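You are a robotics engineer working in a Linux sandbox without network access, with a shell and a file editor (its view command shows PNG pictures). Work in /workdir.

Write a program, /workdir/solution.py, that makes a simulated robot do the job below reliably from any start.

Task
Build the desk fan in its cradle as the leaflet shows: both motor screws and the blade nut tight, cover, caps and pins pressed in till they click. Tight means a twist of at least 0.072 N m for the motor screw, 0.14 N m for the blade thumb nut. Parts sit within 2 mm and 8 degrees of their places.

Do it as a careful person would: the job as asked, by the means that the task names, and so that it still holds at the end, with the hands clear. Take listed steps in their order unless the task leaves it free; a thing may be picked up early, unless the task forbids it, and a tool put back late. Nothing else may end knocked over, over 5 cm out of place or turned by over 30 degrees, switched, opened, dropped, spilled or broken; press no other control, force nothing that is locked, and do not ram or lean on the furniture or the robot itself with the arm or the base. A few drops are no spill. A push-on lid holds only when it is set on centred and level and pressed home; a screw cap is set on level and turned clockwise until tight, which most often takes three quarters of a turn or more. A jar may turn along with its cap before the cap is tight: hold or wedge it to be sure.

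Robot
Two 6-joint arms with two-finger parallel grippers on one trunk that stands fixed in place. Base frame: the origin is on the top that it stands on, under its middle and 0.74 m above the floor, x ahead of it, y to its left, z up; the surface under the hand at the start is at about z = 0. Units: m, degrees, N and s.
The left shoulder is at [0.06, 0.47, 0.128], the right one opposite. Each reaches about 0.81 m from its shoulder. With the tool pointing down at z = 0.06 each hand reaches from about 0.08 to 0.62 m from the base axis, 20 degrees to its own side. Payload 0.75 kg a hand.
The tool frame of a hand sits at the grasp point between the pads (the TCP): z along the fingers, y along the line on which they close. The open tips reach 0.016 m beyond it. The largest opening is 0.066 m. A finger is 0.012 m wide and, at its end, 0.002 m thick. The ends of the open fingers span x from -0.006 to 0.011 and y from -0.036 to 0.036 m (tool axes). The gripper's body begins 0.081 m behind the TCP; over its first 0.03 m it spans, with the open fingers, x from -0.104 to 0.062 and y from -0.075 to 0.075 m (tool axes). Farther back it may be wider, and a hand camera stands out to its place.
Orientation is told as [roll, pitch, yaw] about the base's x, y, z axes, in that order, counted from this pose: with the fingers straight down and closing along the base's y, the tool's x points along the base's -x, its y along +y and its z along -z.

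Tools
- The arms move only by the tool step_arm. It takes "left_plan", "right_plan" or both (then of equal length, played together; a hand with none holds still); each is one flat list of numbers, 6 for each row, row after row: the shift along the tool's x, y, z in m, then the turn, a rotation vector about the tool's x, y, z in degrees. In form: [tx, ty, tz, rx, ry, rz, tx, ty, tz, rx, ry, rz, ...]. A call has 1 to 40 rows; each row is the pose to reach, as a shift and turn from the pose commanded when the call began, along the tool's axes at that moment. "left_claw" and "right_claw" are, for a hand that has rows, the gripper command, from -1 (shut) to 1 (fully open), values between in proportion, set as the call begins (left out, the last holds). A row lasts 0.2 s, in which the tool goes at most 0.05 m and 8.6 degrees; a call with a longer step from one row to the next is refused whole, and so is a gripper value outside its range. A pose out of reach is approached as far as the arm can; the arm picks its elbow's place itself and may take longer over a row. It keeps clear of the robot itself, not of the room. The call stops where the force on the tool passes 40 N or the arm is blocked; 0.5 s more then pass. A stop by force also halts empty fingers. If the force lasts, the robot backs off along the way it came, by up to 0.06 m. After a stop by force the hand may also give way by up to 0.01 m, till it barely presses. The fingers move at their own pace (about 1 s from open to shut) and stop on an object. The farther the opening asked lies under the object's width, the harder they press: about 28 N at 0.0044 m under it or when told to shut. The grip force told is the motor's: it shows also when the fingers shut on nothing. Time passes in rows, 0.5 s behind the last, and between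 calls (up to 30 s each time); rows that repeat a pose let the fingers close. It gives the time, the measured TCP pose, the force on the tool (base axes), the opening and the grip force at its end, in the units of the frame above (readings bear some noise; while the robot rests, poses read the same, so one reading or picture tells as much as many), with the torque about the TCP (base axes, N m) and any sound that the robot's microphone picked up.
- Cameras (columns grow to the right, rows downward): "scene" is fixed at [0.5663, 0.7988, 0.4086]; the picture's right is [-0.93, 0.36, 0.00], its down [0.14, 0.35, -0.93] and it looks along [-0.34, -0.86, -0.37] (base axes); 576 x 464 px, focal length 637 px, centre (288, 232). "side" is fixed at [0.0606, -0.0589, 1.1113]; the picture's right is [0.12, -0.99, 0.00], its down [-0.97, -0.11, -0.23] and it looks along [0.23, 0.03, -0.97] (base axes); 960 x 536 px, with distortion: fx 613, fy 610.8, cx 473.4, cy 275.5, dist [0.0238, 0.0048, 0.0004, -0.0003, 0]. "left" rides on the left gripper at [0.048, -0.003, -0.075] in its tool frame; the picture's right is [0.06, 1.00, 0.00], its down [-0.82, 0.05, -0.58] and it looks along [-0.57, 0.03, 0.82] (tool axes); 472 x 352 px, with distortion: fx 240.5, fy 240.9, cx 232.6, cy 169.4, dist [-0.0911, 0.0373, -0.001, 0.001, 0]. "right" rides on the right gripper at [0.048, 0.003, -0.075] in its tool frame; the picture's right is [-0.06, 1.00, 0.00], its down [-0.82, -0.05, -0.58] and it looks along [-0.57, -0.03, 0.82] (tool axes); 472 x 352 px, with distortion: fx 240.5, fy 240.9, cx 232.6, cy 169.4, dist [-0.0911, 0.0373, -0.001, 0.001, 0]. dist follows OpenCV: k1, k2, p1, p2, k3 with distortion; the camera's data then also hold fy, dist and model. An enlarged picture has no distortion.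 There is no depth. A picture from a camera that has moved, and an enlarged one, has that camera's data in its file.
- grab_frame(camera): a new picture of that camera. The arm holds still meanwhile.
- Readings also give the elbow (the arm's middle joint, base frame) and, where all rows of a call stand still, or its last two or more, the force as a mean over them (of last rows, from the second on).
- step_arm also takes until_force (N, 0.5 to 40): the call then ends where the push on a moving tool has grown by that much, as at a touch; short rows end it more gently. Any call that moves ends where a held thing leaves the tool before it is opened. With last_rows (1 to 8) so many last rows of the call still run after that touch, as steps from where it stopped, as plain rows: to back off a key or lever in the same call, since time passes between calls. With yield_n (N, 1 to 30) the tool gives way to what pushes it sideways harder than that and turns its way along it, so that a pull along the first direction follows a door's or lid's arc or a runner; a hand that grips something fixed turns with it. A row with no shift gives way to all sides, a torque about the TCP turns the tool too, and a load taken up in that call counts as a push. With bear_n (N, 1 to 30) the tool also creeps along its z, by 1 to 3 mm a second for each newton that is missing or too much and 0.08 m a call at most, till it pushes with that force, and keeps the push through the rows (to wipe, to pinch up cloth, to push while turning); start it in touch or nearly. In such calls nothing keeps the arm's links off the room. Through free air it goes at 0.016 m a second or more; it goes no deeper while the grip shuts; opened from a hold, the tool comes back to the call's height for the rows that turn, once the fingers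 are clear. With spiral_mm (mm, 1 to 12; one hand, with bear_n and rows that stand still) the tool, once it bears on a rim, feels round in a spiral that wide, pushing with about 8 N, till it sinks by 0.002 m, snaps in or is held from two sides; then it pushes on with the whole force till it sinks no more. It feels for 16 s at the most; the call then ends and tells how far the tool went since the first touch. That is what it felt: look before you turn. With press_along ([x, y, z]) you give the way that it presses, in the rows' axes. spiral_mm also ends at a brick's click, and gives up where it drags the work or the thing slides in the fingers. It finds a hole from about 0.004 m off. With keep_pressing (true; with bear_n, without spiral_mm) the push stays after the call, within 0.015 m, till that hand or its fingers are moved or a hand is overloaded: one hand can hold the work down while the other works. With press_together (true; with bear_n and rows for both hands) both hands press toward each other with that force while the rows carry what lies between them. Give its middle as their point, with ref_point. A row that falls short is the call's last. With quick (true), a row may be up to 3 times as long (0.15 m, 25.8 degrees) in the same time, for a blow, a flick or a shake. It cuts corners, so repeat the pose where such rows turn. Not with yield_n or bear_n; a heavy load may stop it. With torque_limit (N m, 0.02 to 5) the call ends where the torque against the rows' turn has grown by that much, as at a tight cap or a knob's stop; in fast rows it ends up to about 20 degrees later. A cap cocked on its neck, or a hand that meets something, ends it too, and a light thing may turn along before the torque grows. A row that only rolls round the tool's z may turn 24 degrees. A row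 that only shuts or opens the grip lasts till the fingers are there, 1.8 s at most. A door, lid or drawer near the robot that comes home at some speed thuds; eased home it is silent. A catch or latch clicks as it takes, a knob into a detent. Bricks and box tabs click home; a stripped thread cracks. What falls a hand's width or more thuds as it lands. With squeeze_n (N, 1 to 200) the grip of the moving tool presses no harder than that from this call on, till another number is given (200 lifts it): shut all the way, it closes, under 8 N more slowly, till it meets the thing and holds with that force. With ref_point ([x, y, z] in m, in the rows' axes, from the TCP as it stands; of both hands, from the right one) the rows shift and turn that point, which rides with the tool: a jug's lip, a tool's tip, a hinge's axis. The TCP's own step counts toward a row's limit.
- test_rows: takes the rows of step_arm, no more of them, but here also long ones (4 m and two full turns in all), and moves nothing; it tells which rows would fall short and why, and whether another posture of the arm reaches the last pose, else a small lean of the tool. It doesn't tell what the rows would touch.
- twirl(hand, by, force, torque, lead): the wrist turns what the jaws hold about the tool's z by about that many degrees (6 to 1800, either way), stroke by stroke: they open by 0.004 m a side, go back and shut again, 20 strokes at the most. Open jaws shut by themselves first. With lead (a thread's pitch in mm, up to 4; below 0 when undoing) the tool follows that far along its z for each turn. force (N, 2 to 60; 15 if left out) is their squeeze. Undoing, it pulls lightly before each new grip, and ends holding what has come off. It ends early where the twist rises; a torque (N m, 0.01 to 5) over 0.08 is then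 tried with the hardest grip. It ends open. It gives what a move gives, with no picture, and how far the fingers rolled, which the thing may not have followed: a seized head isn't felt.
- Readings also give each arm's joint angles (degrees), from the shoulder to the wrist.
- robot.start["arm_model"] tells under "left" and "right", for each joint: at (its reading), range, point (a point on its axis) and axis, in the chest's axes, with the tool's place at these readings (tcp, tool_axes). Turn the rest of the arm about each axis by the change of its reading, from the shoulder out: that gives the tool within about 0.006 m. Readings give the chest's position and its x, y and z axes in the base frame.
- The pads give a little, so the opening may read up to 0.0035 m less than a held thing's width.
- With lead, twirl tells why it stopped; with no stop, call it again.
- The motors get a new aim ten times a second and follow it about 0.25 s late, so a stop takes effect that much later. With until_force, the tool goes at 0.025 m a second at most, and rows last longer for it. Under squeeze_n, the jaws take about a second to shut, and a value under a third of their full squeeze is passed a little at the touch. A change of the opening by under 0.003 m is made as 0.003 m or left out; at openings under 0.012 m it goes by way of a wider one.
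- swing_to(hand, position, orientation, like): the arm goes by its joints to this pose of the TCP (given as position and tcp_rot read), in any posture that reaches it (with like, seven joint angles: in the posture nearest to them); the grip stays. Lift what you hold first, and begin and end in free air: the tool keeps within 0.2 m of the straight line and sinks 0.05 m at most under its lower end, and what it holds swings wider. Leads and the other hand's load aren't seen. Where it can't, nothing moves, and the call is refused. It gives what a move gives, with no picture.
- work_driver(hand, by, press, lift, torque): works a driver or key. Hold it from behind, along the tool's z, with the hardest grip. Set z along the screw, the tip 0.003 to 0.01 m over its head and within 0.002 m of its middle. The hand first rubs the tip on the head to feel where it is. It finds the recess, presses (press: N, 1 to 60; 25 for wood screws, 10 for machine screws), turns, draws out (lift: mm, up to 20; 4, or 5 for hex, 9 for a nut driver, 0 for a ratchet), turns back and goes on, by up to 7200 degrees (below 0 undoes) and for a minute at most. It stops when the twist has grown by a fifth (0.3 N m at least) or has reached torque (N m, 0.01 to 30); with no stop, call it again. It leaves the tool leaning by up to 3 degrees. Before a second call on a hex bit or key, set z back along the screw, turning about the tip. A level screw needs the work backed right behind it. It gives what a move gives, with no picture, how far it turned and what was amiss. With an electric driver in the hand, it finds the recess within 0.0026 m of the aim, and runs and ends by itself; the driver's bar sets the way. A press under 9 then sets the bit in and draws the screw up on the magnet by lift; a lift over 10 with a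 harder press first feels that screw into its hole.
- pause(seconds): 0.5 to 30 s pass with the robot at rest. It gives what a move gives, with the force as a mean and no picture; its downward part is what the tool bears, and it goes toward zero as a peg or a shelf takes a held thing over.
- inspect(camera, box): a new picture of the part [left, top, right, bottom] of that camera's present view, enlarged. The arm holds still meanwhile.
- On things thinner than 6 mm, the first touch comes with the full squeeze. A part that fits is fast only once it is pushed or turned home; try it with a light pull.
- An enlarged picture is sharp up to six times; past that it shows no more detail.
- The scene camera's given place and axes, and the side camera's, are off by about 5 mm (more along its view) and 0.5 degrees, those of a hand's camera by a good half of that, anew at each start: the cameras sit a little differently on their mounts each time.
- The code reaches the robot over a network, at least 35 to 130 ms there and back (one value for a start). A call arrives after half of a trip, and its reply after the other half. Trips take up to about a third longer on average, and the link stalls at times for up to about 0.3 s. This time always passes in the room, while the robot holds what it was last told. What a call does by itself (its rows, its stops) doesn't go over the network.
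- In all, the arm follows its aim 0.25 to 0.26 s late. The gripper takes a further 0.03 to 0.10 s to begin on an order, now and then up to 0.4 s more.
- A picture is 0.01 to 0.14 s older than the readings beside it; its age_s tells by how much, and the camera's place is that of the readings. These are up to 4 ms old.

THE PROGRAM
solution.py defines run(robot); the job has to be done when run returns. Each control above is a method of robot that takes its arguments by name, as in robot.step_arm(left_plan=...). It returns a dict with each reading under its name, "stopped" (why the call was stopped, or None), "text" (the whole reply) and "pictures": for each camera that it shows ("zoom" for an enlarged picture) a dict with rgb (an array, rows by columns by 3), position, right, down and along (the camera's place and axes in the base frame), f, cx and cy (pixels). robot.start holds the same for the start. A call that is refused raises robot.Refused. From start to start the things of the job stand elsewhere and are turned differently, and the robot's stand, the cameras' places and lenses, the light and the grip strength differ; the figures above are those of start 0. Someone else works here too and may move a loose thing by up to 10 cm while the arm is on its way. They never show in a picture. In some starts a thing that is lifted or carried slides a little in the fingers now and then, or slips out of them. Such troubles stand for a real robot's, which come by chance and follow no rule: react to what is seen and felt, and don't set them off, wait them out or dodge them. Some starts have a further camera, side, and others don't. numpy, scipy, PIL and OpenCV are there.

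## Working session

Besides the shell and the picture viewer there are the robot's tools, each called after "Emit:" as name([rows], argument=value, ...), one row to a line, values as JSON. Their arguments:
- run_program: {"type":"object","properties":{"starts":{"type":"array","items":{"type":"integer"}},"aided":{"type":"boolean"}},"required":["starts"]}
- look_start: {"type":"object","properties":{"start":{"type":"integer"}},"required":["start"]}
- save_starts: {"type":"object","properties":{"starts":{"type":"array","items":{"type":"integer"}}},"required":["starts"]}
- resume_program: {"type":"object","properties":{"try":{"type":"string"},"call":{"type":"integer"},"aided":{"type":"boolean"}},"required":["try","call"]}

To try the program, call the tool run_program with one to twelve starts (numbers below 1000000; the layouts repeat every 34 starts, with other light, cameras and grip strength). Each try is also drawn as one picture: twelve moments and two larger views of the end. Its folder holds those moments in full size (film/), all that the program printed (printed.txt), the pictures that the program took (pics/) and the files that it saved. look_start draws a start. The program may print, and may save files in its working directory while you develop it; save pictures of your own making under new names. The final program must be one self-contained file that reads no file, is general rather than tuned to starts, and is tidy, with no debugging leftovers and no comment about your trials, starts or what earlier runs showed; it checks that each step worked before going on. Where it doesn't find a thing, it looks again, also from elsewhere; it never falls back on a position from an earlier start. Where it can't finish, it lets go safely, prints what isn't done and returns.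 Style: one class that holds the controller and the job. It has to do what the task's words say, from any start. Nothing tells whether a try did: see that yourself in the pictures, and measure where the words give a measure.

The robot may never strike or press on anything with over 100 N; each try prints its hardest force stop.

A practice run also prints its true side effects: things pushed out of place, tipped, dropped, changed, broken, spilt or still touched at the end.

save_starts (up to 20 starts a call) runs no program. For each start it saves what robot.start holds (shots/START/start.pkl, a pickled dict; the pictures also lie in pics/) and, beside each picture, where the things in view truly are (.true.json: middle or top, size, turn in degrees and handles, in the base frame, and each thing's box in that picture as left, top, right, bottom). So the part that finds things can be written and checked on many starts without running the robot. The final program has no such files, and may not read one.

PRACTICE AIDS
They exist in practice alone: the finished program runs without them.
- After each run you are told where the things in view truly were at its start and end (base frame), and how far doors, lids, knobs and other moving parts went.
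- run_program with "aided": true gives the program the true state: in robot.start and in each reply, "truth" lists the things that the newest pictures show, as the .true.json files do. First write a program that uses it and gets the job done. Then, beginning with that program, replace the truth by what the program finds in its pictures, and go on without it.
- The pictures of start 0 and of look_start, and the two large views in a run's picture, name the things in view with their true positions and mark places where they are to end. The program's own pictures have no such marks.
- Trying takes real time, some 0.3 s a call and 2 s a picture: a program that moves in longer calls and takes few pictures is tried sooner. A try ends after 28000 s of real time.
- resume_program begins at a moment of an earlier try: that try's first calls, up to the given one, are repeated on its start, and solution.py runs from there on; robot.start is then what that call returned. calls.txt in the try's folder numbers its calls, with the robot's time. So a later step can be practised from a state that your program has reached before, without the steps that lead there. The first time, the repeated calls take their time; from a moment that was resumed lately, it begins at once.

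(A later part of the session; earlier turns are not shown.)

View /workdir/v/a.png

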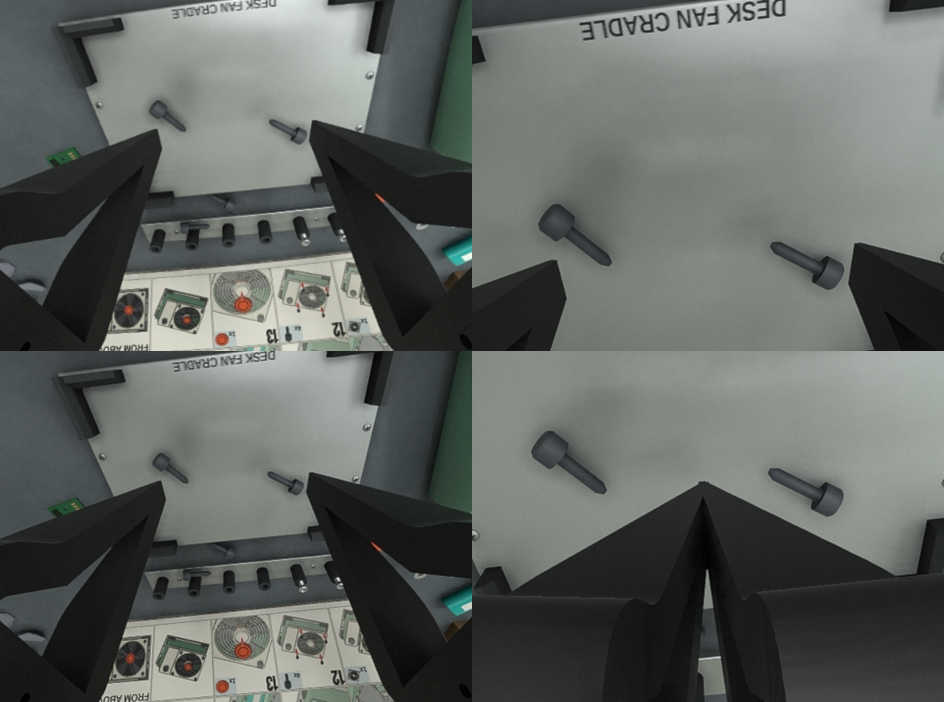

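```bash
cd /workdir; python3 - <<'EOF'
import json,glob
seen=set()
for s in range(24):
    for f in sorted(glob.glob(f'shots/{s}/pics/*.true.json')):
        for x in json.load(open(f))['things']:
            k=(x['name'],tuple(sorted(x)))
            if k not in seen and 'box' not in x:
                seen.add(k); print(s,x)
import pickle
p=pickle.load(open('shots/0/start.pkl','rb'))
print(list(p))
for s in (0,1,5,9):
    p=pickle.load(open(f'shots/{s}/start.pkl','rb'))
    import numpy as np
    from scipy.spatial.transform import Rotation as Rot
    for h in ('left','right'):
        m=p['arm_model'][h]; P=np.array(m['point']); 
        print(s,h,np.linalg.norm(P[3]-P[1]).round(4),np.linalg.norm(P[5]-P[3]).round(4),np.linalg.norm(P[5]-m['tcp']).round(4),P[1])
        R=np.array(m['tool_axes']).T; c=p['pictures'][h]
        print('   cam',(R.T@(np.array(c['position'])-p[h+'_position'])).round(4),[(R.T@c[k]).round(4) for k in('right','down','along')])
EOF
```

```text
0 {'name': 'fan rotor', 'centre': [0.535, -0.416, 0.005], 'size': [0.117, 0.121, 0.01], 'yaw': 44.0, 'tilt': 0, 'foot_top_z': [0.0, 0.01]}
0 {'name': 'speed board', 'centre': [0.357, -0.207, 0.014], 'size': [0.044, 0.034, 0.028], 'yaw': 14.0, 'tilt': 0, 'foot_top_z': [0.0, 0.028]}
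0 {'name': 'front guard', 'centre': [0.134, -0.222, 0.014], 'size': [0.14, 0.14, 0.028], 'yaw': 123.0, 'tilt': 0, 'foot_top_z': [0.0, 0.028]}
0 {'name': 'motor screw', 'centre': [0.45, 0.015, 0.03], 'size': [0.009, 0.009, 0.017], 'yaw': 0.0, 'tilt': 0, 'foot_top_z': [0.021, 0.038]}
0 {'name': 'battery cover', 'centre': [0.307, -0.406, 0.01], 'size': [0.14, 0.057, 0.019], 'yaw': 6.0, 'tilt': 0, 'foot_top_z': [0.0, 0.019]}
0 {'name': 'speed wheel cap', 'centre': [0.199, -0.36, 0.007], 'size': [0.028, 0.026, 0.013], 'yaw': 158.0, 'tilt': 0, 'foot_top_z': [0.0, 0.013]}
0 {'name': 'hub cap', 'centre': [0.194, -0.486, 0.005], 'size': [0.038, 0.037, 0.011], 'yaw': 43.0, 'tilt': 0, 'foot_top_z': [0.0, 0.011]}
0 {'name': 'battery pack', 'centre': [0.534, 0.258, 0.009], 'size': [0.066, 0.037, 0.018], 'yaw': 134.0, 'tilt': 0, 'foot_top_z': [0.0, 0.018]}
0 {'name': 'eared motor', 'centre': [0.438, 0.16, 0.023], 'size': [0.066, 0.028, 0.046], 'yaw': -11.0, 'tilt': 0, 'foot_top_z': [0.0, 0.046]}
0 {'name': 'push pin', 'centre': [0.439, -0.101, 0.011], 'size': [0.013, 0.013, 0.032], 'yaw': -13.0, 'tilt': 80, 'foot_top_z': [0.002, 0.02]}
0 {'name': 'blade thumb nut', 'centre': [0.415, 0.104, 0.007], 'size': [0.026, 0.025, 0.014], 'yaw': -22.0, 'tilt': 0, 'foot_top_z': [0.0, 0.014]}
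1 {'name': 'desk fan housing', 'centre': [0.197, 0.221, 0.024], 'size': [0.14, 0.198, 0.047], 'yaw': -19.0, 'tilt': 0, 'foot_top_z': [0.0, 0.047]}
1 {'name': 'electric cross screwdriver', 'centre': [0.312, 0.379, 0.159], 'size': [0.042, 0.042, 0.134], 'yaw': 0.0, 'tilt': 0, 'foot_top_z': [0.092, 0.226]}
1 {'name': 'way bar (green end pushed in: it drives in; red: o', 'centre': [0.312, 0.374, 0.108], 'moves': 'slides', 'axis': [0.0, -1.0, -0.01], 'now': 0.005, 'shut_open': [-0.005, 0.005]}
['stopped', 'text', 'clock', 'left_position', 'left_tcp_rot', 'left_contact_force', 'left_wrist_torque', 'left_width', 'left_finger_force', 'left_joint angles', 'left_elbow', 'right_position', 'right_tcp_rot', 'right_contact_force', 'right_wrist_torque', 'right_width', 'right_finger_force', 'right_joint angles', 'right_elbow', 'chest position', 'chest axes', 'pictures', 'arm_model']
0 left 0.3059 0.3 0.1997 [0.06 0.47 0.  ]
   cam [ 0.0472 -0.0029 -0.0754] [array([ 0.0599,  0.9982, -0.0019]), array([-0.8163,  0.0478, -0.5757]), array([-0.5747,  0.0361,  0.8176])]
0 right 0.3058 0.3 0.1997 [ 0.06 -0.47  0.  ]
   cam [ 0.0473  0.0035 -0.0749] [array([-0.0595,  0.9982, -0.0018]), array([-0.8163, -0.0499, -0.5754]), array([-0.5745, -0.0328,  0.8179])]
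1 left 0.3058 0.3 0.1997 [0.06 0.47 0.  ]
   cam [ 0.0469 -0.0028 -0.0755] [array([ 5.890e-02,  9.983e-01, -6.000e-04]), array([-0.8166,  0.0478, -0.5753]), array([-0.5743,  0.0342,  0.818 ])]
1 right 0.3058 0.3001 0.1997 [ 0.06 -0.47  0.  ]
   cam [ 0.0464  0.0032 -0.0735] [array([-6.090e-02,  9.981e-01, -9.000e-04]), array([-0.8163, -0.0503, -0.5754]), array([-0.5743, -0.0345,  0.8178])]
5 left 0.3059 0.3 0.1998 [0.06 0.47 0.  ]
   cam [ 0.0478 -0.0027 -0.0754] [array([6.040e-02, 9.982e-01, 2.000e-04]), array([-0.8165,  0.0494, -0.5753]), array([-0.5742,  0.0346,  0.8179])]
5 right 0.3059 0.3 0.1997 [ 0.06 -0.47  0.  ]
   cam [ 0.0484  0.0022 -0.0749] [array([-5.980e-02,  9.982e-01,  4.000e-04]), array([-0.8165, -0.0487, -0.5753]), array([-0.5743, -0.0347,  0.8179])]
9 left 0.3059 0.3 0.1997 [0.06 0.47 0.  ]
   cam [ 0.0477 -0.0026 -0.0753] [array([ 0.0603,  0.9982, -0.    ]), array([-0.8168,  0.0494, -0.5748]), array([-0.5739,  0.0346,  0.8183])]
9 right 0.3059 0.3 0.1997 [ 0.06 -0.47  0.  ]
   cam [ 0.0481  0.0027 -0.0749] [array([-0.0592,  0.9982,  0.    ]), array([-0.8167, -0.0484, -0.5751]), array([-0.574 , -0.0341,  0.8182])]
```

```bash
cd /workdir; mkdir -p dev data; cat > dev/lib.py <<'EOF'
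import numpy as np, cv2, pickle, os
from scipy.spatial.transform import Rotation as Rot
R0=np.diag([-1.,1,-1])
def T(R=None,p=None):
    M=np.eye(4)
    if R is not None: M[:3,:3]=R
    if p is not None: M[:3,3]=p
    return M
def rv(v): return Rot.from_rotvec(v).as_matrix()
def Rz(d): return rv([0,0,np.radians(d)])
def Ry(d): return rv([0,np.radians(d),0])
def Rx(d): return rv([np.radians(d),0,0])
def rot(rpy): return Rot.from_euler('xyz',rpy,degrees=True).as_matrix()@R0
def rpy(R): return Rot.from_matrix(R@R0).as_euler('xyz',degrees=True)
def inv(M): return T(M[:3,:3].T,-M[:3,:3].T@M[:3,3])
def down(p,yaw=0,pitch=0): return T(Rz(yaw)@Ry(pitch)@R0,p)
def camT(c):
    R=np.array([c['right'],c['down'],c['along']]).T
    u,_,v=np.linalg.svd(R); return T(u@v,c['position'])
class Bot:
    def __init__(s,robot):
        s.robot=robot; s.r=robot.start; s.cams=dict(robot.start['pictures'])
        s.cmd={h:s.pose(h) for h in('left','right')}
    def pose(s,h): return T(rot(s.r[h+'_tcp_rot']),s.r[h+'_position'])
    def swing(s,h,M):
        s.r=s.robot.swing_to(hand=h,position=list(map(float,M[:3,3])),orientation=list(map(float,rpy(M[:3,:3])))); s.cmd[h]=M.copy()
    def go(s,h,M,claw=None,step=0.04,**kw):
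        D=inv(s.cmd[h])@M; t=D[:3,3]; w=np.degrees(Rot.from_matrix(D[:3,:3]).as_rotvec())
        n=int(max(1,np.ceil(np.linalg.norm(t)/step),np.ceil(np.linalg.norm(w)/8)))
        rows=[float(x) for i in range(1,n+1) for x in np.r_[t,w]*i/n]
        a={h+'_plan':rows}
        if claw is not None: a[h+'_claw']=claw
        s.r=s.robot.step_arm(**a,**kw); s.cmd[h]=M.copy()
        if s.r['stopped']: print('STOP',s.r['stopped'])
        return s.r
    def zoom(s,cam,box):
        return s.robot.inspect(camera=cam,box=[float(x) for x in box])['pictures']['zoom']
    def mosaic(s,cam,box,z):
        H,W=s.cams[cam]['rgb'].shape[:2]
        w,h=W/z,H/z
        nx=int(np.ceil((box[2]-box[0])/(w*.92))); ny=int(np.ceil((box[3]-box[1])/(h*.92)))
        xs=np.linspace(box[0],box[2]-w,nx) if nx>1 else [(box[0]+box[2]-w)/2]
        ys=np.linspace(box[1],box[3]-h,ny) if ny>1 else [(box[1]+box[3]-h)/2]
        ts=[s.zoom(cam,[max(0,x),max(0,y),min(W,x+w),min(H,y+h)]) for y in ys for x in xs]
        return stitch(ts)
def stitch(ts):
    f=np.median([t['f'] for t in ts])
    lo=np.min([[-t['cx']/t['f'],-t['cy']/t['f']] for t in ts],0)*f
    hi=np.max([[(t['rgb'].shape[1]-t['cx'])/t['f'],(t['rgb'].shape[0]-t['cy'])/t['f']] for t in ts],0)*f
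    W,H=(hi-lo).astype(int); out=np.zeros((H,W,3),np.float32); ws=np.zeros((H,W,1),np.float32)
    for t in ts:
        k=f/t['f']; A=np.array([[k,0,-k*t['cx']-lo[0]+(k-1)/2],[0,k,-k*t['cy']-lo[1]+(k-1)/2]])
        h,w=t['rgb'].shape[:2]
        wt=np.outer(np.minimum(np.arange(h),np.arange(h)[::-1]),np.minimum(np.arange(w),np.arange(w)[::-1])).astype(np.float32)
        wt=cv2.warpAffine(wt,A,(W,H))[...,None]
        out+=wt*cv2.warpAffine(t['rgb'].astype(np.float32),A,(W,H),flags=cv2.INTER_CUBIC,borderMode=cv2.BORDER_REPLICATE); ws+=wt
    c={k:ts[0][k] for k in('position','right','down','along')}
    c.update(rgb=np.clip(out/np.maximum(ws,1e-6),0,255).astype(np.uint8),f=f,cx=-lo[0],cy=-lo[1])
    return c
def project(c,P):
    M=camT(c); X=(np.atleast_2d(P)-M[:3,3])@M[:3,:3]
    x=X[:,:2]/X[:,2:]
    if 'dist' in c:
        k1,k2,p1,p2,k3=c['dist']; r2=(x**2).sum(1,keepdims=True); x=x*(1+k1*r2+k2*r2*r2)
    return x*[c['f'],c.get('fy',c['f'])]+[c['cx'],c['cy']]
def save(name,c,**extra):
    c=dict(c,**extra); pickle.dump(c,open(f'/workdir/data/{name}.pkl','wb')); cv2.imwrite(f'/workdir/data/{name}.png',c['rgb'][:,:,::-1])
def load(name): return pickle.load(open(f'/workdir/data/{name}.pkl','rb'))
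EOF
cat > solution.py <<'EOF'
import sys; sys.path.insert(0,'/workdir/dev')
from lib import *
def run(robot):
    b=Bot(robot)
    b.go('left',down([0.3,0.2,0.36],-50)); b.go('left',down([0.15,0.72,0.36],20))
    b.go('right',down([0.3,-0.2,0.30],50)); b.go('right',down([0.2,-0.65,0.30],-20))
    save('side0',robot.grab_frame(camera='side')['pictures']['side'])
    save('leaf',b.mosaic('side',[385,0,660,190],6))
    save('mid',b.mosaic('side',[290,120,760,450],6))
    save('drv',b.mosaic('scene',[220,200,470,464],4))
EOF
```

```text
(no output)
```

Emit:
run_program(starts=[0])

```text
start 0: the program ran to its end; ended at 16 s after 37 calls; force stops 1, the hardest at 40 N; side effects: none; picture: runs/005_start0/film.png
truly, at the start (base frame, m): desk fan housing middle [0.263, 0.192, 0.024], turned 101.0 degrees; eared motor middle [0.438, 0.16, 0.023], turned -11.0 degrees; fan rotor middle [0.535, -0.416, 0.005], turned 44.0 degrees; battery pack middle [0.534, 0.258, 0.009], turned 134.0 degrees; speed board middle [0.357, -0.207, 0.014], turned 14.0 degrees; front guard middle [0.134, -0.222, 0.014], turned 123.0 degrees; motor screw middle [0.45, 0.055, 0.03], turned 0.0 degrees; motor screw middle [0.45, 0.015, 0.03], turned 0.0 degrees; push pin middle [0.408, -0.069, 0.005], turned 146.0 degrees; push pin middle [0.311, -0.096, 0.013], turned -54.0 degrees; push pin middle [0.332, -0.003, 0.013], turned 149.0 degrees; push pin middle [0.439, -0.101, 0.011], turned -13.0 degrees; blade thumb nut middle [0.415, 0.104, 0.007], turned -22.0 degrees; battery cover middle [0.307, -0.406, 0.01], turned 6.0 degrees; speed wheel cap middle [0.199, -0.36, 0.007], turned 158.0 degrees; hub cap middle [0.194, -0.486, 0.005], turned 43.0 degrees
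truly, at the end (base frame, m): desk fan housing middle [0.263, 0.192, 0.024], turned 101.0 degrees; eared motor middle [0.438, 0.16, 0.023], turned -11.0 degrees; fan rotor middle [0.535, -0.416, 0.005], turned 44.0 degrees; battery pack middle [0.534, 0.258, 0.009], turned 134.0 degrees; speed board middle [0.357, -0.207, 0.014], turned 14.0 degrees; front guard middle [0.134, -0.222, 0.014], turned 123.0 degrees; motor screw middle [0.45, 0.055, 0.03], turned 0.0 degrees; motor screw middle [0.45, 0.015, 0.03], turned 0.0 degrees; push pin middle [0.408, -0.069, 0.005], turned 146.0 degrees; push pin middle [0.311, -0.096, 0.013], turned -54.0 degrees; push pin middle [0.332, -0.003, 0.013], turned 149.0 degrees; push pin middle [0.439, -0.101, 0.011], turned -13.0 degrees; blade thumb nut middle [0.415, 0.104, 0.007], turned -22.0 degrees; battery cover middle [0.307, -0.406, 0.01], turned 6.0 degrees; speed wheel cap middle [0.199, -0.36, 0.007], turned 158.0 degrees; hub cap middle [0.194, -0.486, 0.005], turned 43.0 degrees
STOP stopped in row 12 (right hand): the force on the tool passed its limit at 40 N (the readings are from after the stop); the commanded pose is now the measured one
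```

View /workdir/data/leaf.png

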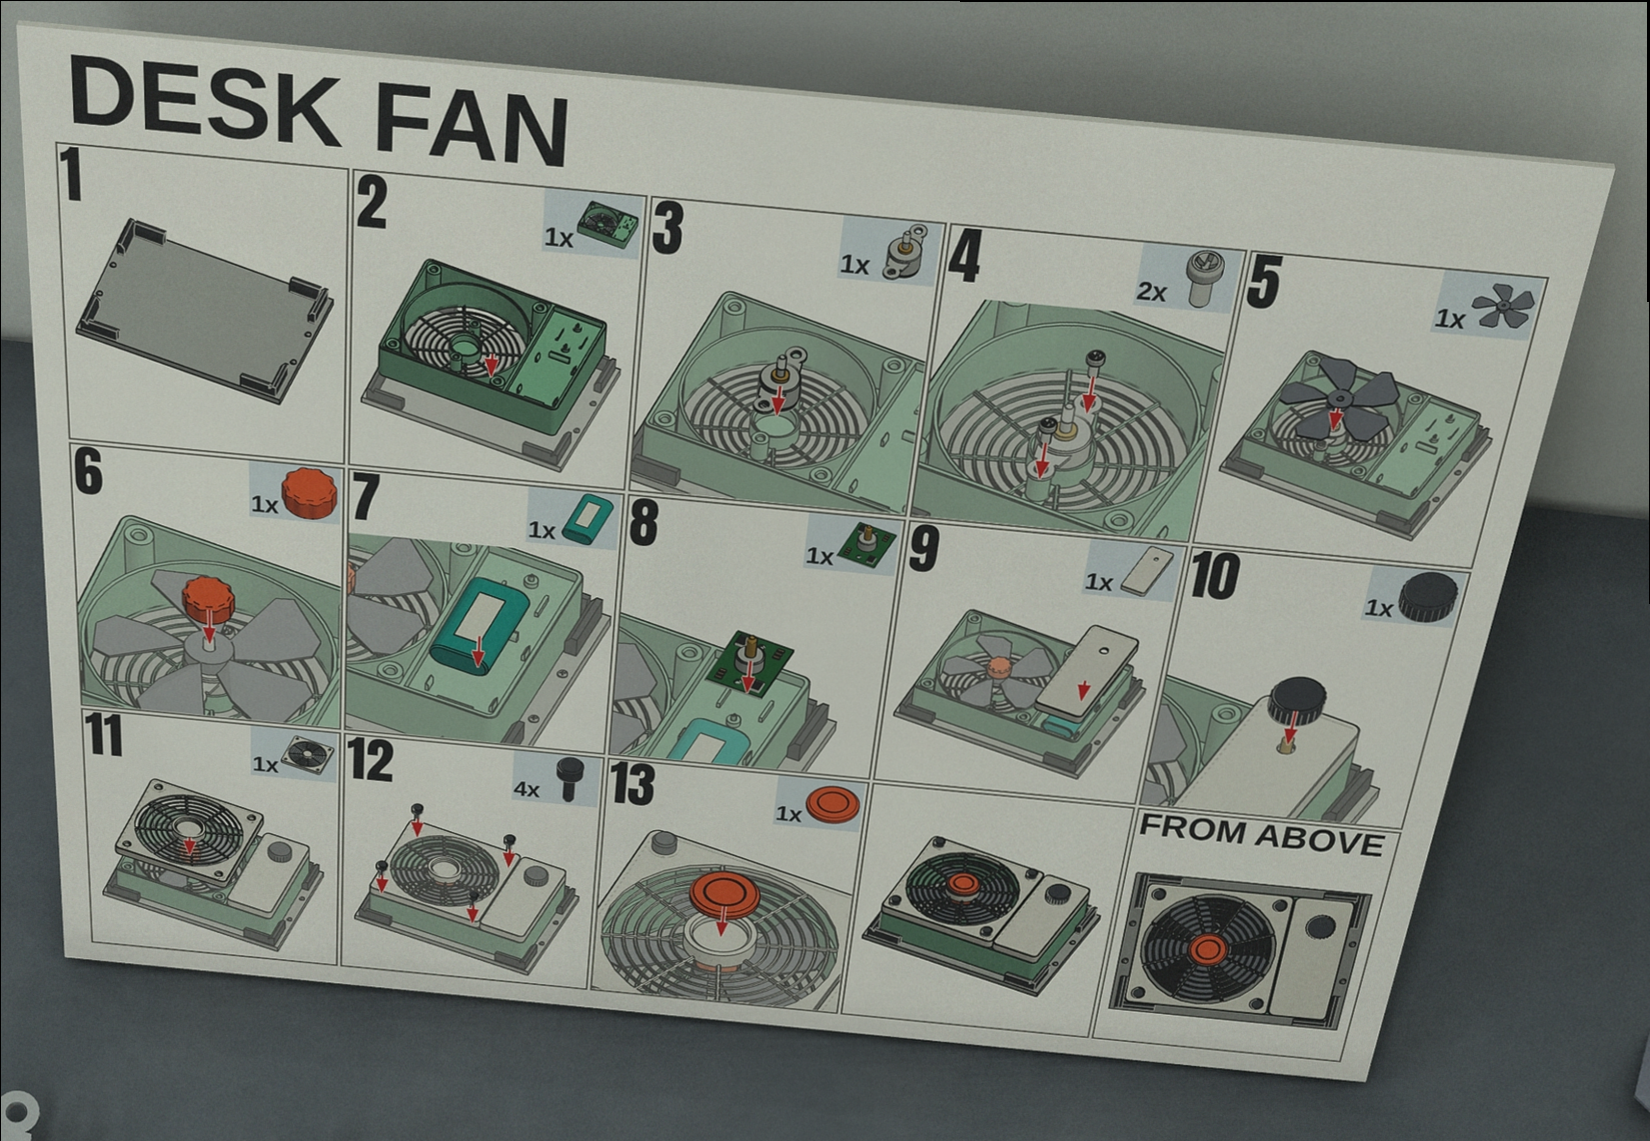

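```bash
cd /workdir; python3 -c "
import cv2
a=cv2.imread('data/mid.png'); print(a.shape)
cv2.imwrite('v/a.png',a[0:1400,0:1000]); cv2.imwrite('v/b.png',a[100:2000,1300:2830])"
```

```text
(1985, 2815, 3)
```

View /workdir/data/side0.png

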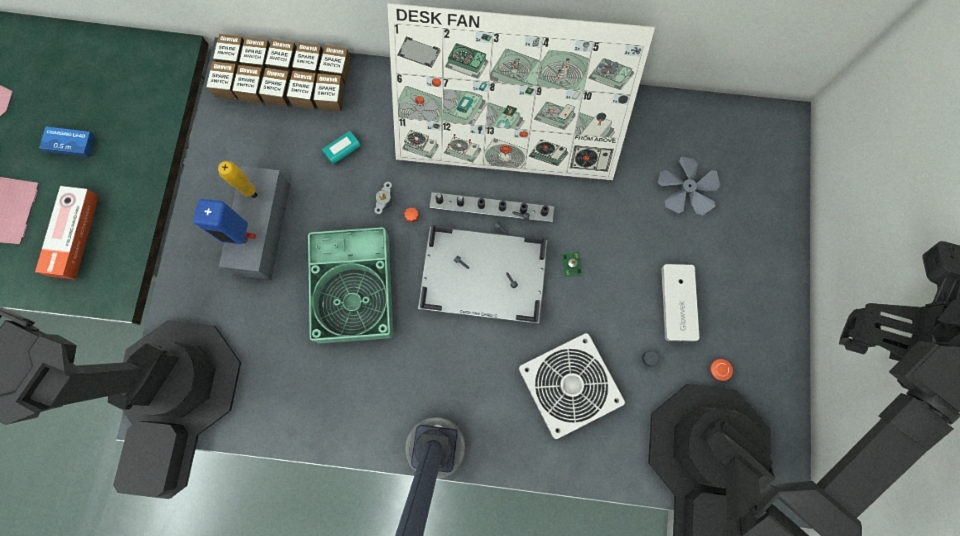

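View /workdir/v/a.png

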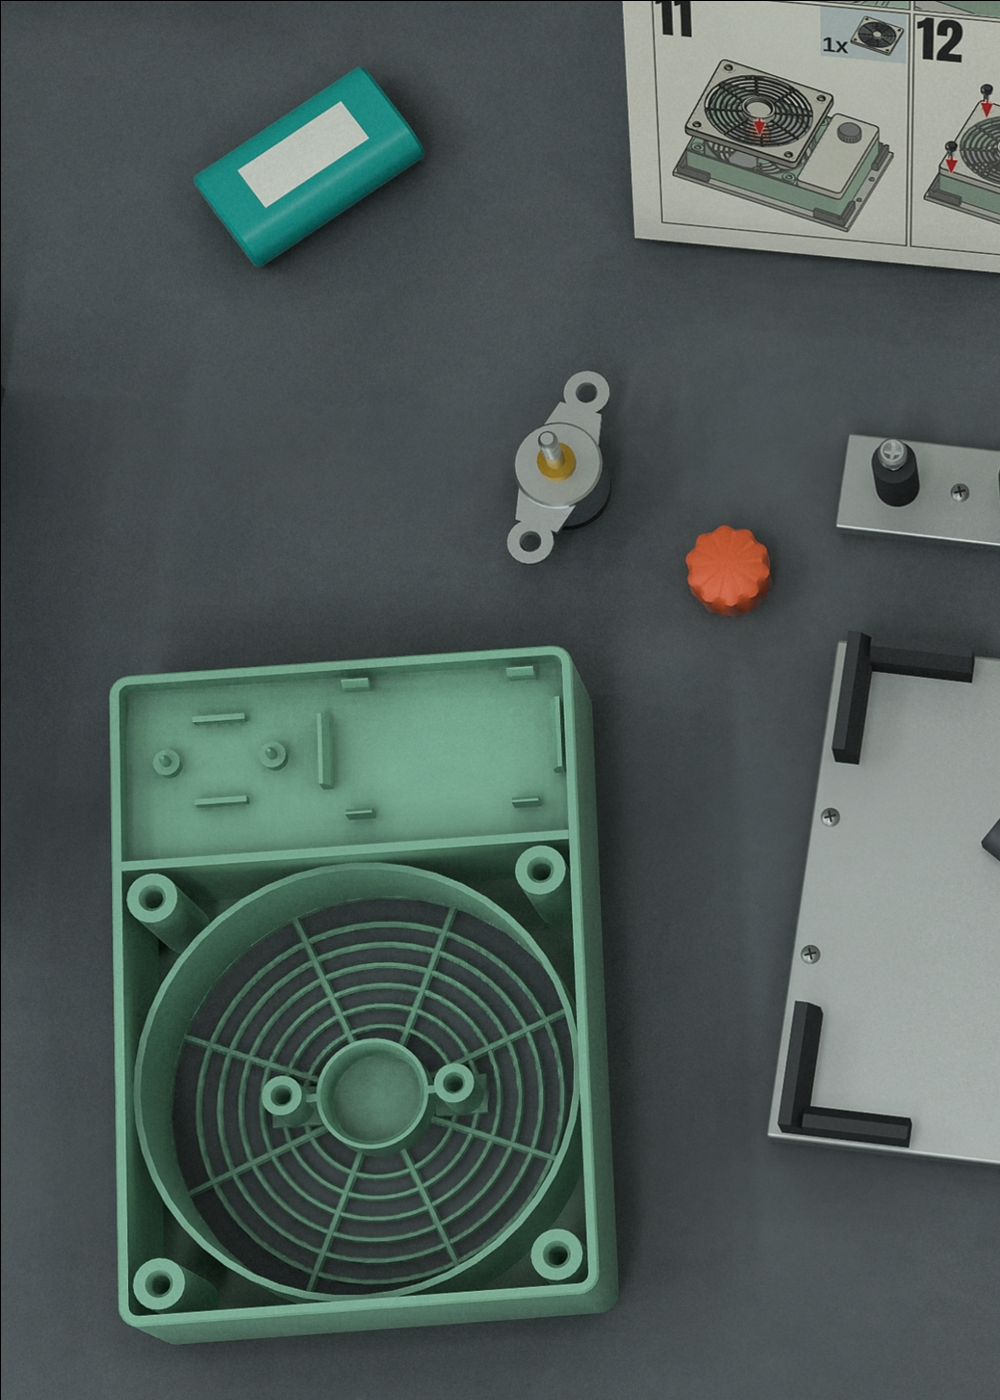

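View /workdir/data/drv.png

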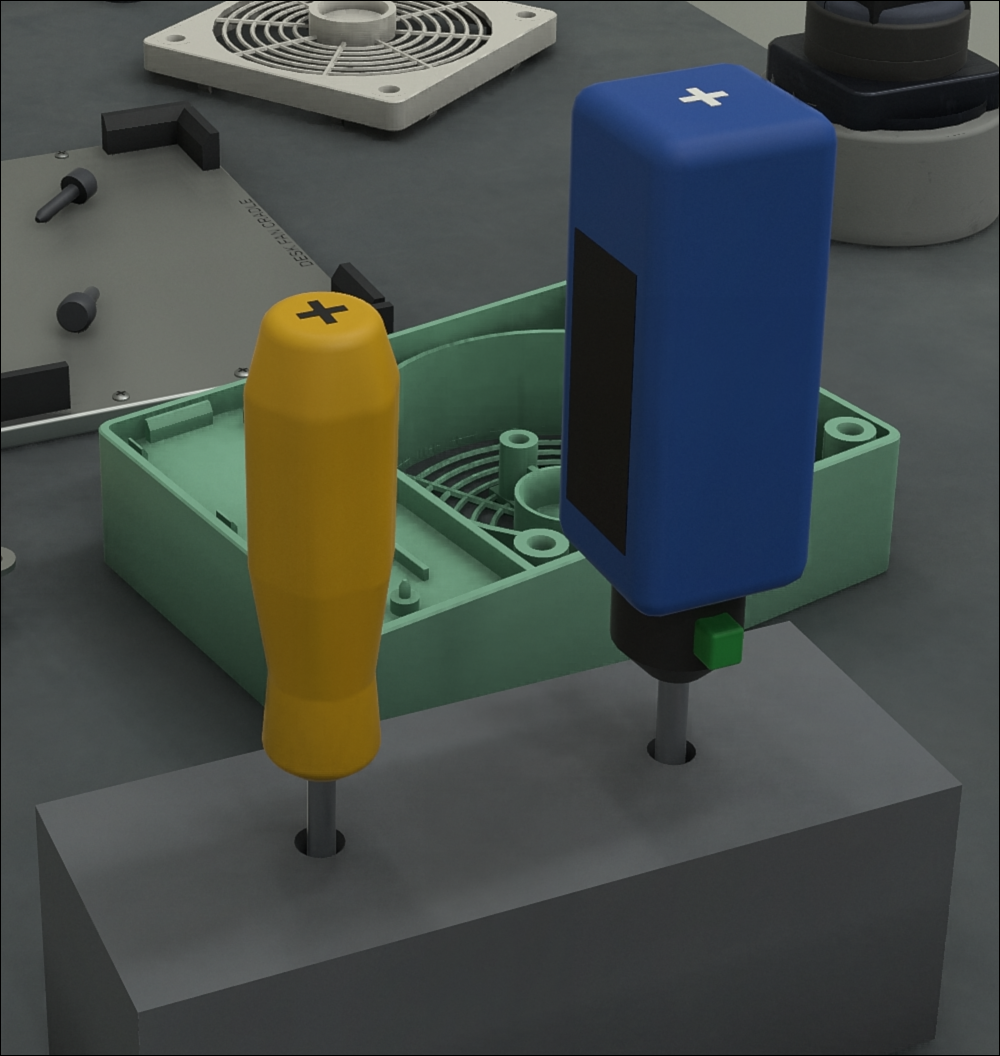

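```bash
cd /workdir; cat > solution.py <<'EOF'
import sys; sys.path.insert(0,'/workdir/dev')
from lib import *
def run(robot):
    b=Bot(robot)
    th={t['name']:t for t in robot.start['truth']}
    def view(h,name,P,tag,yaw,pitch,d,size,z):
        C=inv(b.pose(h))@camT(b.cams[h]) if not hasattr(b,'C'+h) else getattr(b,'C'+h)
        setattr(b,'C'+h,C)
        R=Rz(yaw)@Ry(pitch)@R0
        ray=C[:3,:3]@np.array([0,-0.3,1]); ray/=np.linalg.norm(ray)
        p=np.array(P)-R@(C[:3,3]+ray*d)
        cur=b.cmd[h].copy(); cur[2,3]=max(cur[2,3],0.16); b.go(h,cur)
        b.go(h,T(R,[p[0],p[1],max(p[2],0.16)])); b.go(h,T(R,p))
        c=robot.grab_frame(camera=h)['pictures'][h]
        u=project(c,P)[0]; r=size/d*240/2+14
        m=b.mosaic(h,[max(0,u[0]-r),max(0,u[1]-r),min(472,u[0]+r),min(352,u[1]+r)],z)
        save(f'{name}_{tag}',m,tcp=b.pose(h),q=b.r[h+'_joint angles'],P=P,wide=c)
        print(name,tag,p.round(3),b.r[h+'_position'],m['rgb'].shape)
    for h in('left','right'): setattr(b,'C'+h,inv(b.pose(h))@camT(b.cams[h]))
    b.go('left',down([0.3,0.2,0.33],-40))
    for name,key,size in [('board','speed board',.05),('guard','front guard',.17),('wcap','speed wheel cap',.035),('hcap','hub cap',.04),('cover','battery cover',.15),('rotor','fan rotor',.13)]:
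        P=th[key]['centre']; az=np.degrees(np.arctan2(P[1]+.47,P[0]-.06))
        big=size>.1
        view('right',name,P,'a',az,12,0.2 if big else 0.15,size,4 if big else 6)
        if name not in('wcap','hcap'): view('right',name,P,'b',az,-35,0.2 if big else 0.15,size,4 if big else 6)
        else: view('right',name,P,'b',az+70,-25,0.15,size,6)
    view('right','pin',[0.311,-0.096,0.013],'a',55,12,.15,.04,6)
    view('right','rack',[0.45,-0.085,0.02],'a',45,-25,.15,.08,6)
    b.go('right',down([0.3,-0.3,0.25],40))
    for name,key,size in [('motor','eared motor',.07),('nut','blade thumb nut',.03),('batt','battery pack',.07),('hous','desk fan housing',.22)]:
        P=th[key]['centre']; az=np.degrees(np.arctan2(P[1]-.47,P[0]-.06))
        big=size>.1
        view('left',name,P,'a',az,12 if name!='batt' else 0,0.24 if big else 0.17,size,4 if big else 6)
        view('left',name,P,'b',az-20,-35,0.24 if big else 0.17,size,4 if big else 6)
    view('left','screw',[0.45,0.055,0.03],'a',-45,-35,.15,.04,6)
EOF
```

```text
(no output)
```

Emit:
run_program(starts=[0], aided=true)

```text
start 0: the program ran to its end; ended at 116 s after 227 calls; force stops 3, the hardest at 63 N; side effects: none; picture: runs/006_start0/film.png
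truly, at the start (base frame, m): desk fan housing middle [0.263, 0.192, 0.024], turned 101.0 degrees; eared motor middle [0.438, 0.16, 0.023], turned -11.0 degrees; fan rotor middle [0.535, -0.416, 0.005], turned 44.0 degrees; battery pack middle [0.534, 0.258, 0.009], turned 134.0 degrees; speed board middle [0.357, -0.207, 0.014], turned 14.0 degrees; front guard middle [0.134, -0.222, 0.014], turned 123.0 degrees; motor screw middle [0.45, 0.055, 0.03], turned 0.0 degrees; motor screw middle [0.45, 0.015, 0.03], turned 0.0 degrees; push pin middle [0.408, -0.069, 0.005], turned 146.0 degrees; push pin middle [0.311, -0.096, 0.013], turned -54.0 degrees; push pin middle [0.332, -0.003, 0.013], turned 149.0 degrees; push pin middle [0.439, -0.101, 0.011], turned -13.0 degrees; blade thumb nut middle [0.415, 0.104, 0.007], turned -22.0 degrees; battery cover middle [0.307, -0.406, 0.01], turned 6.0 degrees; speed wheel cap middle [0.199, -0.36, 0.007], turned 158.0 degrees; hub cap middle [0.194, -0.486, 0.005], turned 43.0 degrees
truly, at the end (base frame, m): desk fan housing middle [0.263, 0.192, 0.024], turned 101.0 degrees; eared motor middle [0.438, 0.16, 0.023], turned -11.0 degrees; fan rotor middle [0.535, -0.416, 0.005], turned 44.0 degrees; battery pack middle [0.534, 0.258, 0.009], turned 134.0 degrees; speed board middle [0.357, -0.207, 0.014], turned 14.0 degrees; front guard middle [0.134, -0.222, 0.014], turned 123.0 degrees; motor screw middle [0.45, 0.055, 0.03], turned 0.0 degrees; motor screw middle [0.45, 0.015, 0.03], turned 0.0 degrees; push pin middle [0.408, -0.069, 0.005], turned 146.0 degrees; push pin middle [0.297, -0.081, 0.013], turned 161.0 degrees; push pin middle [0.332, -0.003, 0.013], turned 149.0 degrees; push pin middle [0.439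, -0.101, 0.011], turned -13.0 degrees; blade thumb nut middle [0.415, 0.104, 0.007], turned -22.0 degrees; battery cover middle [0.307, -0.406, 0.01], turned 6.0 degrees; speed wheel cap middle [0.199, -0.36, 0.007], turned 158.0 degrees; hub cap middle [0.194, -0.486, 0.005], turned 43.0 degrees
board a [ 0.368 -0.198  0.08 ] [0.3673, -0.1972, 0.0856] (646, 656, 3)
board b [ 0.329 -0.233  0.069] [0.3279, -0.2318, 0.074] (646, 656, 3)
guard a [ 0.137 -0.214  0.13 ] [0.1373, -0.2152, 0.1333] (847, 951, 3)
STOP stopped in row 5 (right hand): the arm was blocked (upper arm on something outside); the commanded pose is now the measured one
STOP stopped in row 2 (right hand): the arm was blocked (upper arm on something outside); the commanded pose is now the measured one
guard b [ 0.112 -0.298  0.099] [0.1187, -0.2782, 0.0928] (929, 944, 3)
wcap a [ 0.211 -0.352  0.073] [0.2142, -0.341, 0.0865] (502, 507, 3)
wcap b [ 0.209 -0.387  0.068] [0.212, -0.3738, 0.0947] (502, 507, 3)
hcap a [ 0.208 -0.489  0.071] [0.2137, -0.4638, 0.1404] (549, 557, 3)
hcap b [ 0.182 -0.512  0.066] [0.1872, -0.489, 0.1478] (549, 556, 3)
cover a [ 0.315 -0.404  0.126] [0.3263, -0.3693, 0.1411] (836, 854, 3)
STOP stopped in row 6 (right hand): the arm was blocked (upper arm on something outside); the commanded pose is now the measured one
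STOP stopped in row 2 (right hand): the force on the tool passed its limit at 40 N (the readings are from after the stop); the commanded pose is now the measured one
cover b [ 0.231 -0.426  0.095] [0.23, -0.3947, 0.1153] (835, 856, 3)
rotor a [ 0.543 -0.415  0.121] [0.5323, -0.386, 0.0733] (739, 749, 3)
rotor b [ 0.457 -0.425  0.09 ] [0.4427, -0.4042, 0.079] (739, 748, 3)
STOP stopped in row 10 (right hand): the force on the tool passed its limit at 60 N (the readings are from after the stop); the commanded pose is now the measured one
STOP stopped in row 3 (right hand): the force on the tool passed its limit at 63 N (the readings are from after the stop); the commanded pose is now the measured one
pin a [ 0.32  -0.085  0.079] [0.3403, -0.1327, 0.0349] (547, 552, 3)
rack a [ 0.431 -0.106  0.081] [0.4468, -0.1589, 0.0356] (917, 928, 3)
motor a [0.446 0.152 0.108] [0.4453, 0.1508, 0.1039] (758, 772, 3)
motor b [0.41  0.207 0.09 ] [0.4089, 0.2056, 0.0933] (758, 771, 3)
nut a [0.423 0.095 0.092] [0.4237, 0.0959, 0.0786] (420, 473, 3)
nut b [0.392 0.153 0.074] [0.3921, 0.1548, 0.0765] (420, 473, 3)
batt a [0.528 0.26  0.095] [0.5296, 0.2607, 0.0974] (759, 772, 3)
batt b [0.494 0.295 0.076] [0.4963, 0.2952, 0.0744] (758, 770, 3)
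hous a [0.263 0.188 0.179] [0.263, 0.1925, 0.1753] (901, 1019, 3)
hous b [0.23  0.298 0.132] [0.2303, 0.3008, 0.1295] (898, 1019, 3)
screw a [0.423 0.082 0.085] [0.4241, 0.0824, 0.0894] (550, 556, 3)
```

```bash
cd /workdir; cat > dev/mont.py <<'EOF'
import sys,cv2,numpy as np
def mont(files,out,cols=3,size=520,labels=None,gain=1.0):
    ims=[]
    for i,f in enumerate(files):
        a=cv2.imread(f) if isinstance(f,str) else f
        k=size/max(a.shape[:2]); a=cv2.resize(a,None,fx=k,fy=k,interpolation=cv2.INTER_AREA if k<1 else cv2.INTER_CUBIC)
        a=np.clip(a*gain,0,255).astype(np.uint8)
        cv2.putText(a,labels[i] if labels else (f.split('/')[-1][:-4] if isinstance(f,str) else str(i)),(4,16),0,0.5,(0,255,255),1); ims.append(a)
    h=max(a.shape[0] for a in ims); w=max(a.shape[1] for a in ims)
    rows=-(-len(ims)//cols); m=np.zeros((rows*h,cols*w,3),np.uint8)
    for i,a in enumerate(ims): m[i//cols*h:i//cols*h+a.shape[0],i%cols*w:i%cols*w+a.shape[1]]=a
    cv2.imwrite(out,m)
if __name__=='__main__': mont(sys.argv[4:],sys.argv[1],int(sys.argv[2]),int(sys.argv[3]))
EOF
python3 dev/mont.py v/a.png 3 560 data/{board_a,board_b,guard_a,guard_b,wcap_a,wcap_b,motor_a,motor_b,screw_a}.png
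```

```text
(no output)
```

View /workdir/v/a.png

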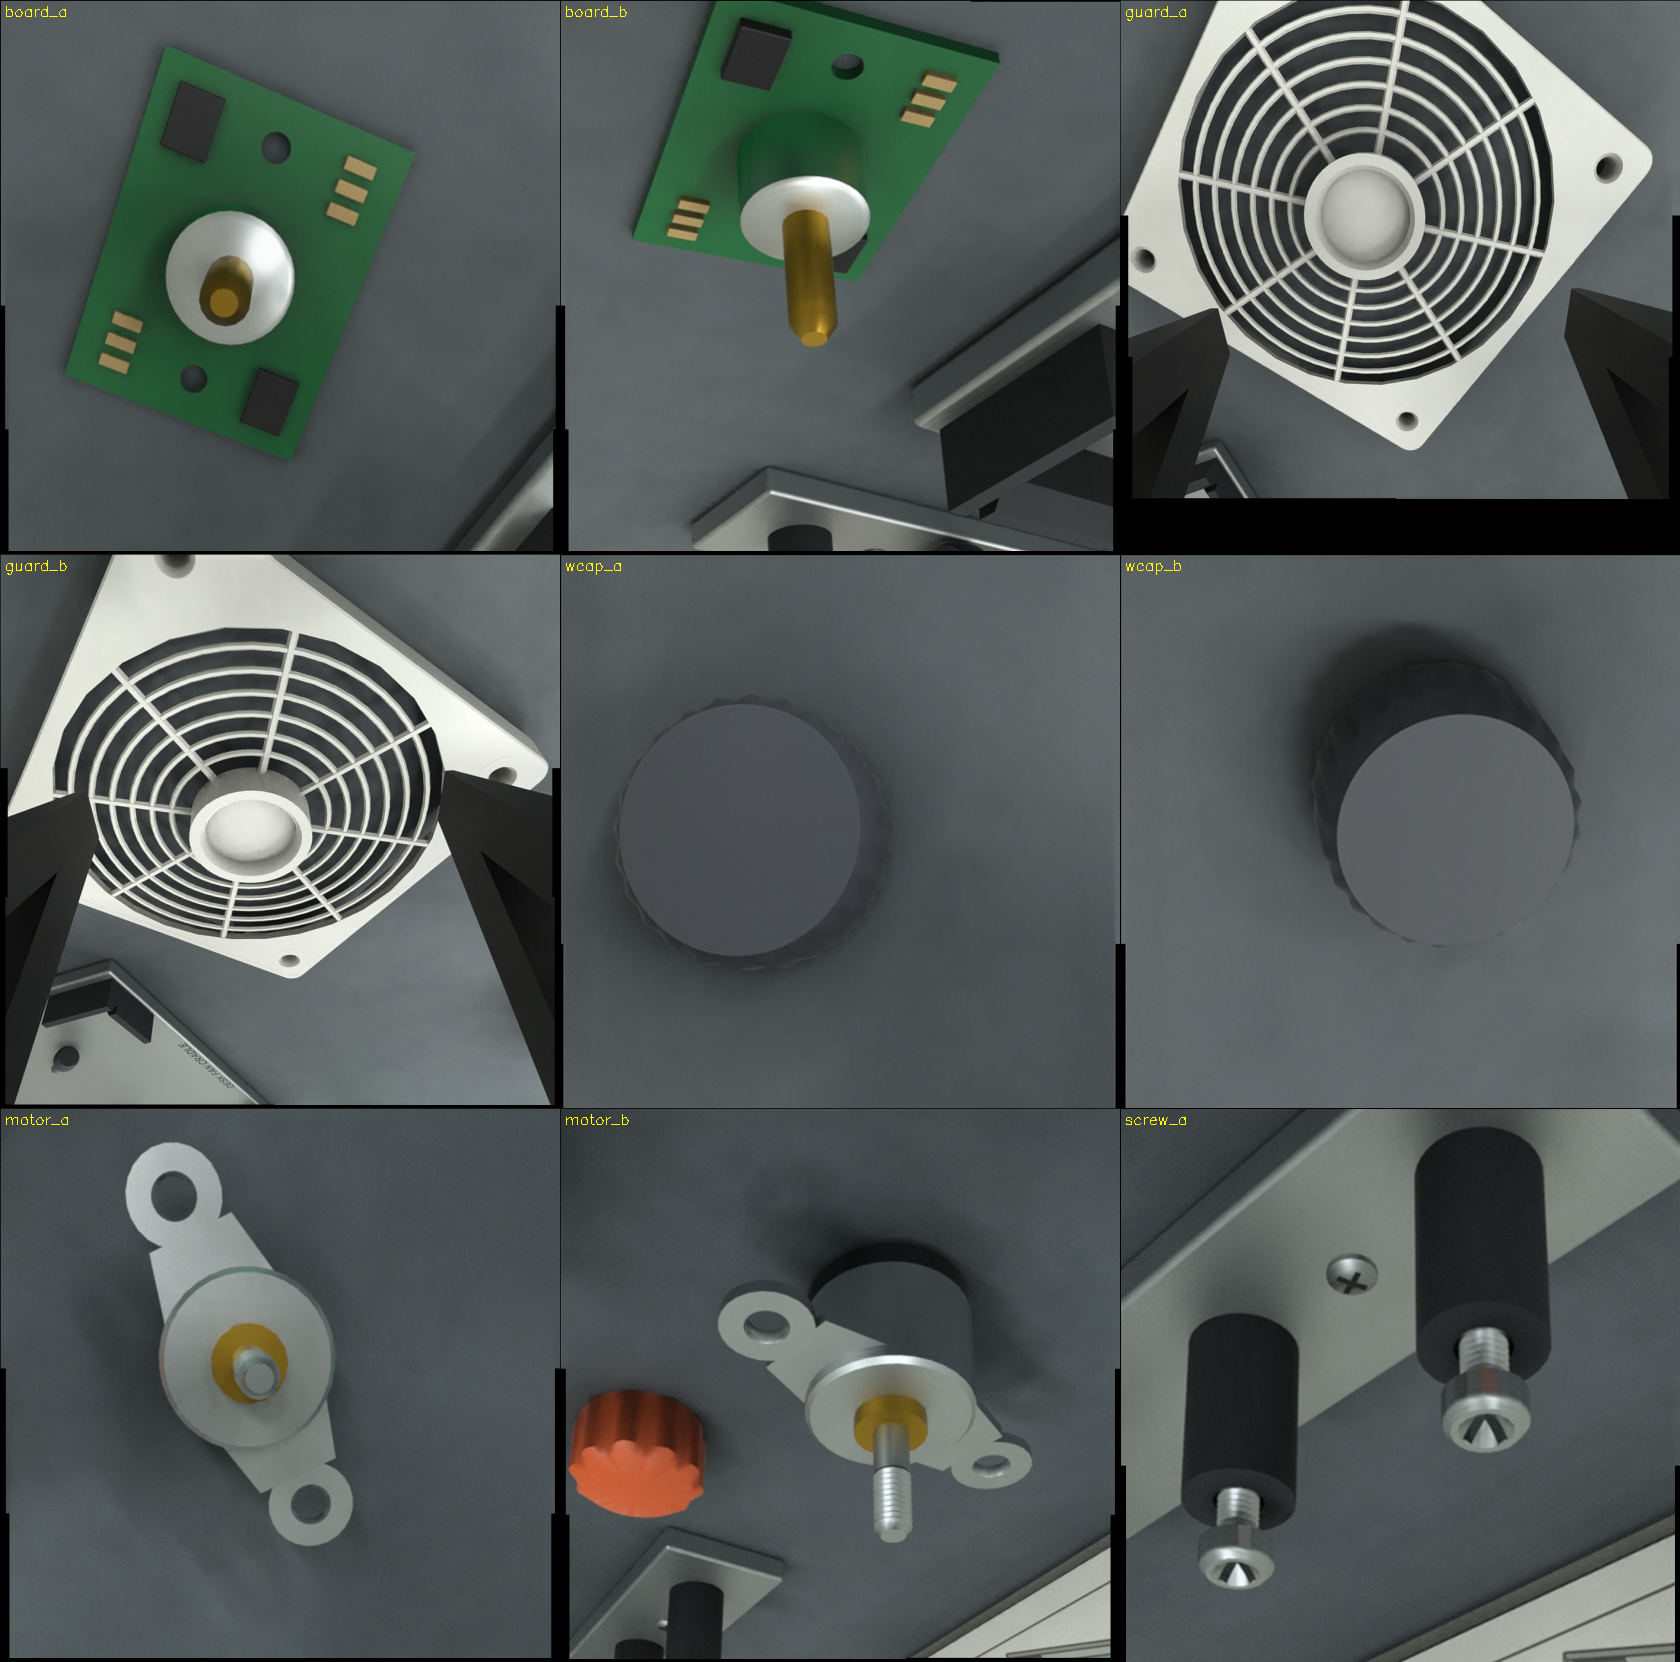

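```bash
cd /workdir; python3 - <<'EOF'
import sys; sys.path.insert(0,'dev')
from mont import *
a=cv2.imread('data/mid.png')
mont(['data/cover_b.png','data/rotor_a.png','data/rotor_b.png','data/hcap_b.png','data/batt_b.png','data/nut_b.png',a[130:650,2130:2650],a[850:1400,2150:2700],a[1250:1950,1340:2040]],'v/a.png',3,500)
EOF
```

```text
(no output)
```

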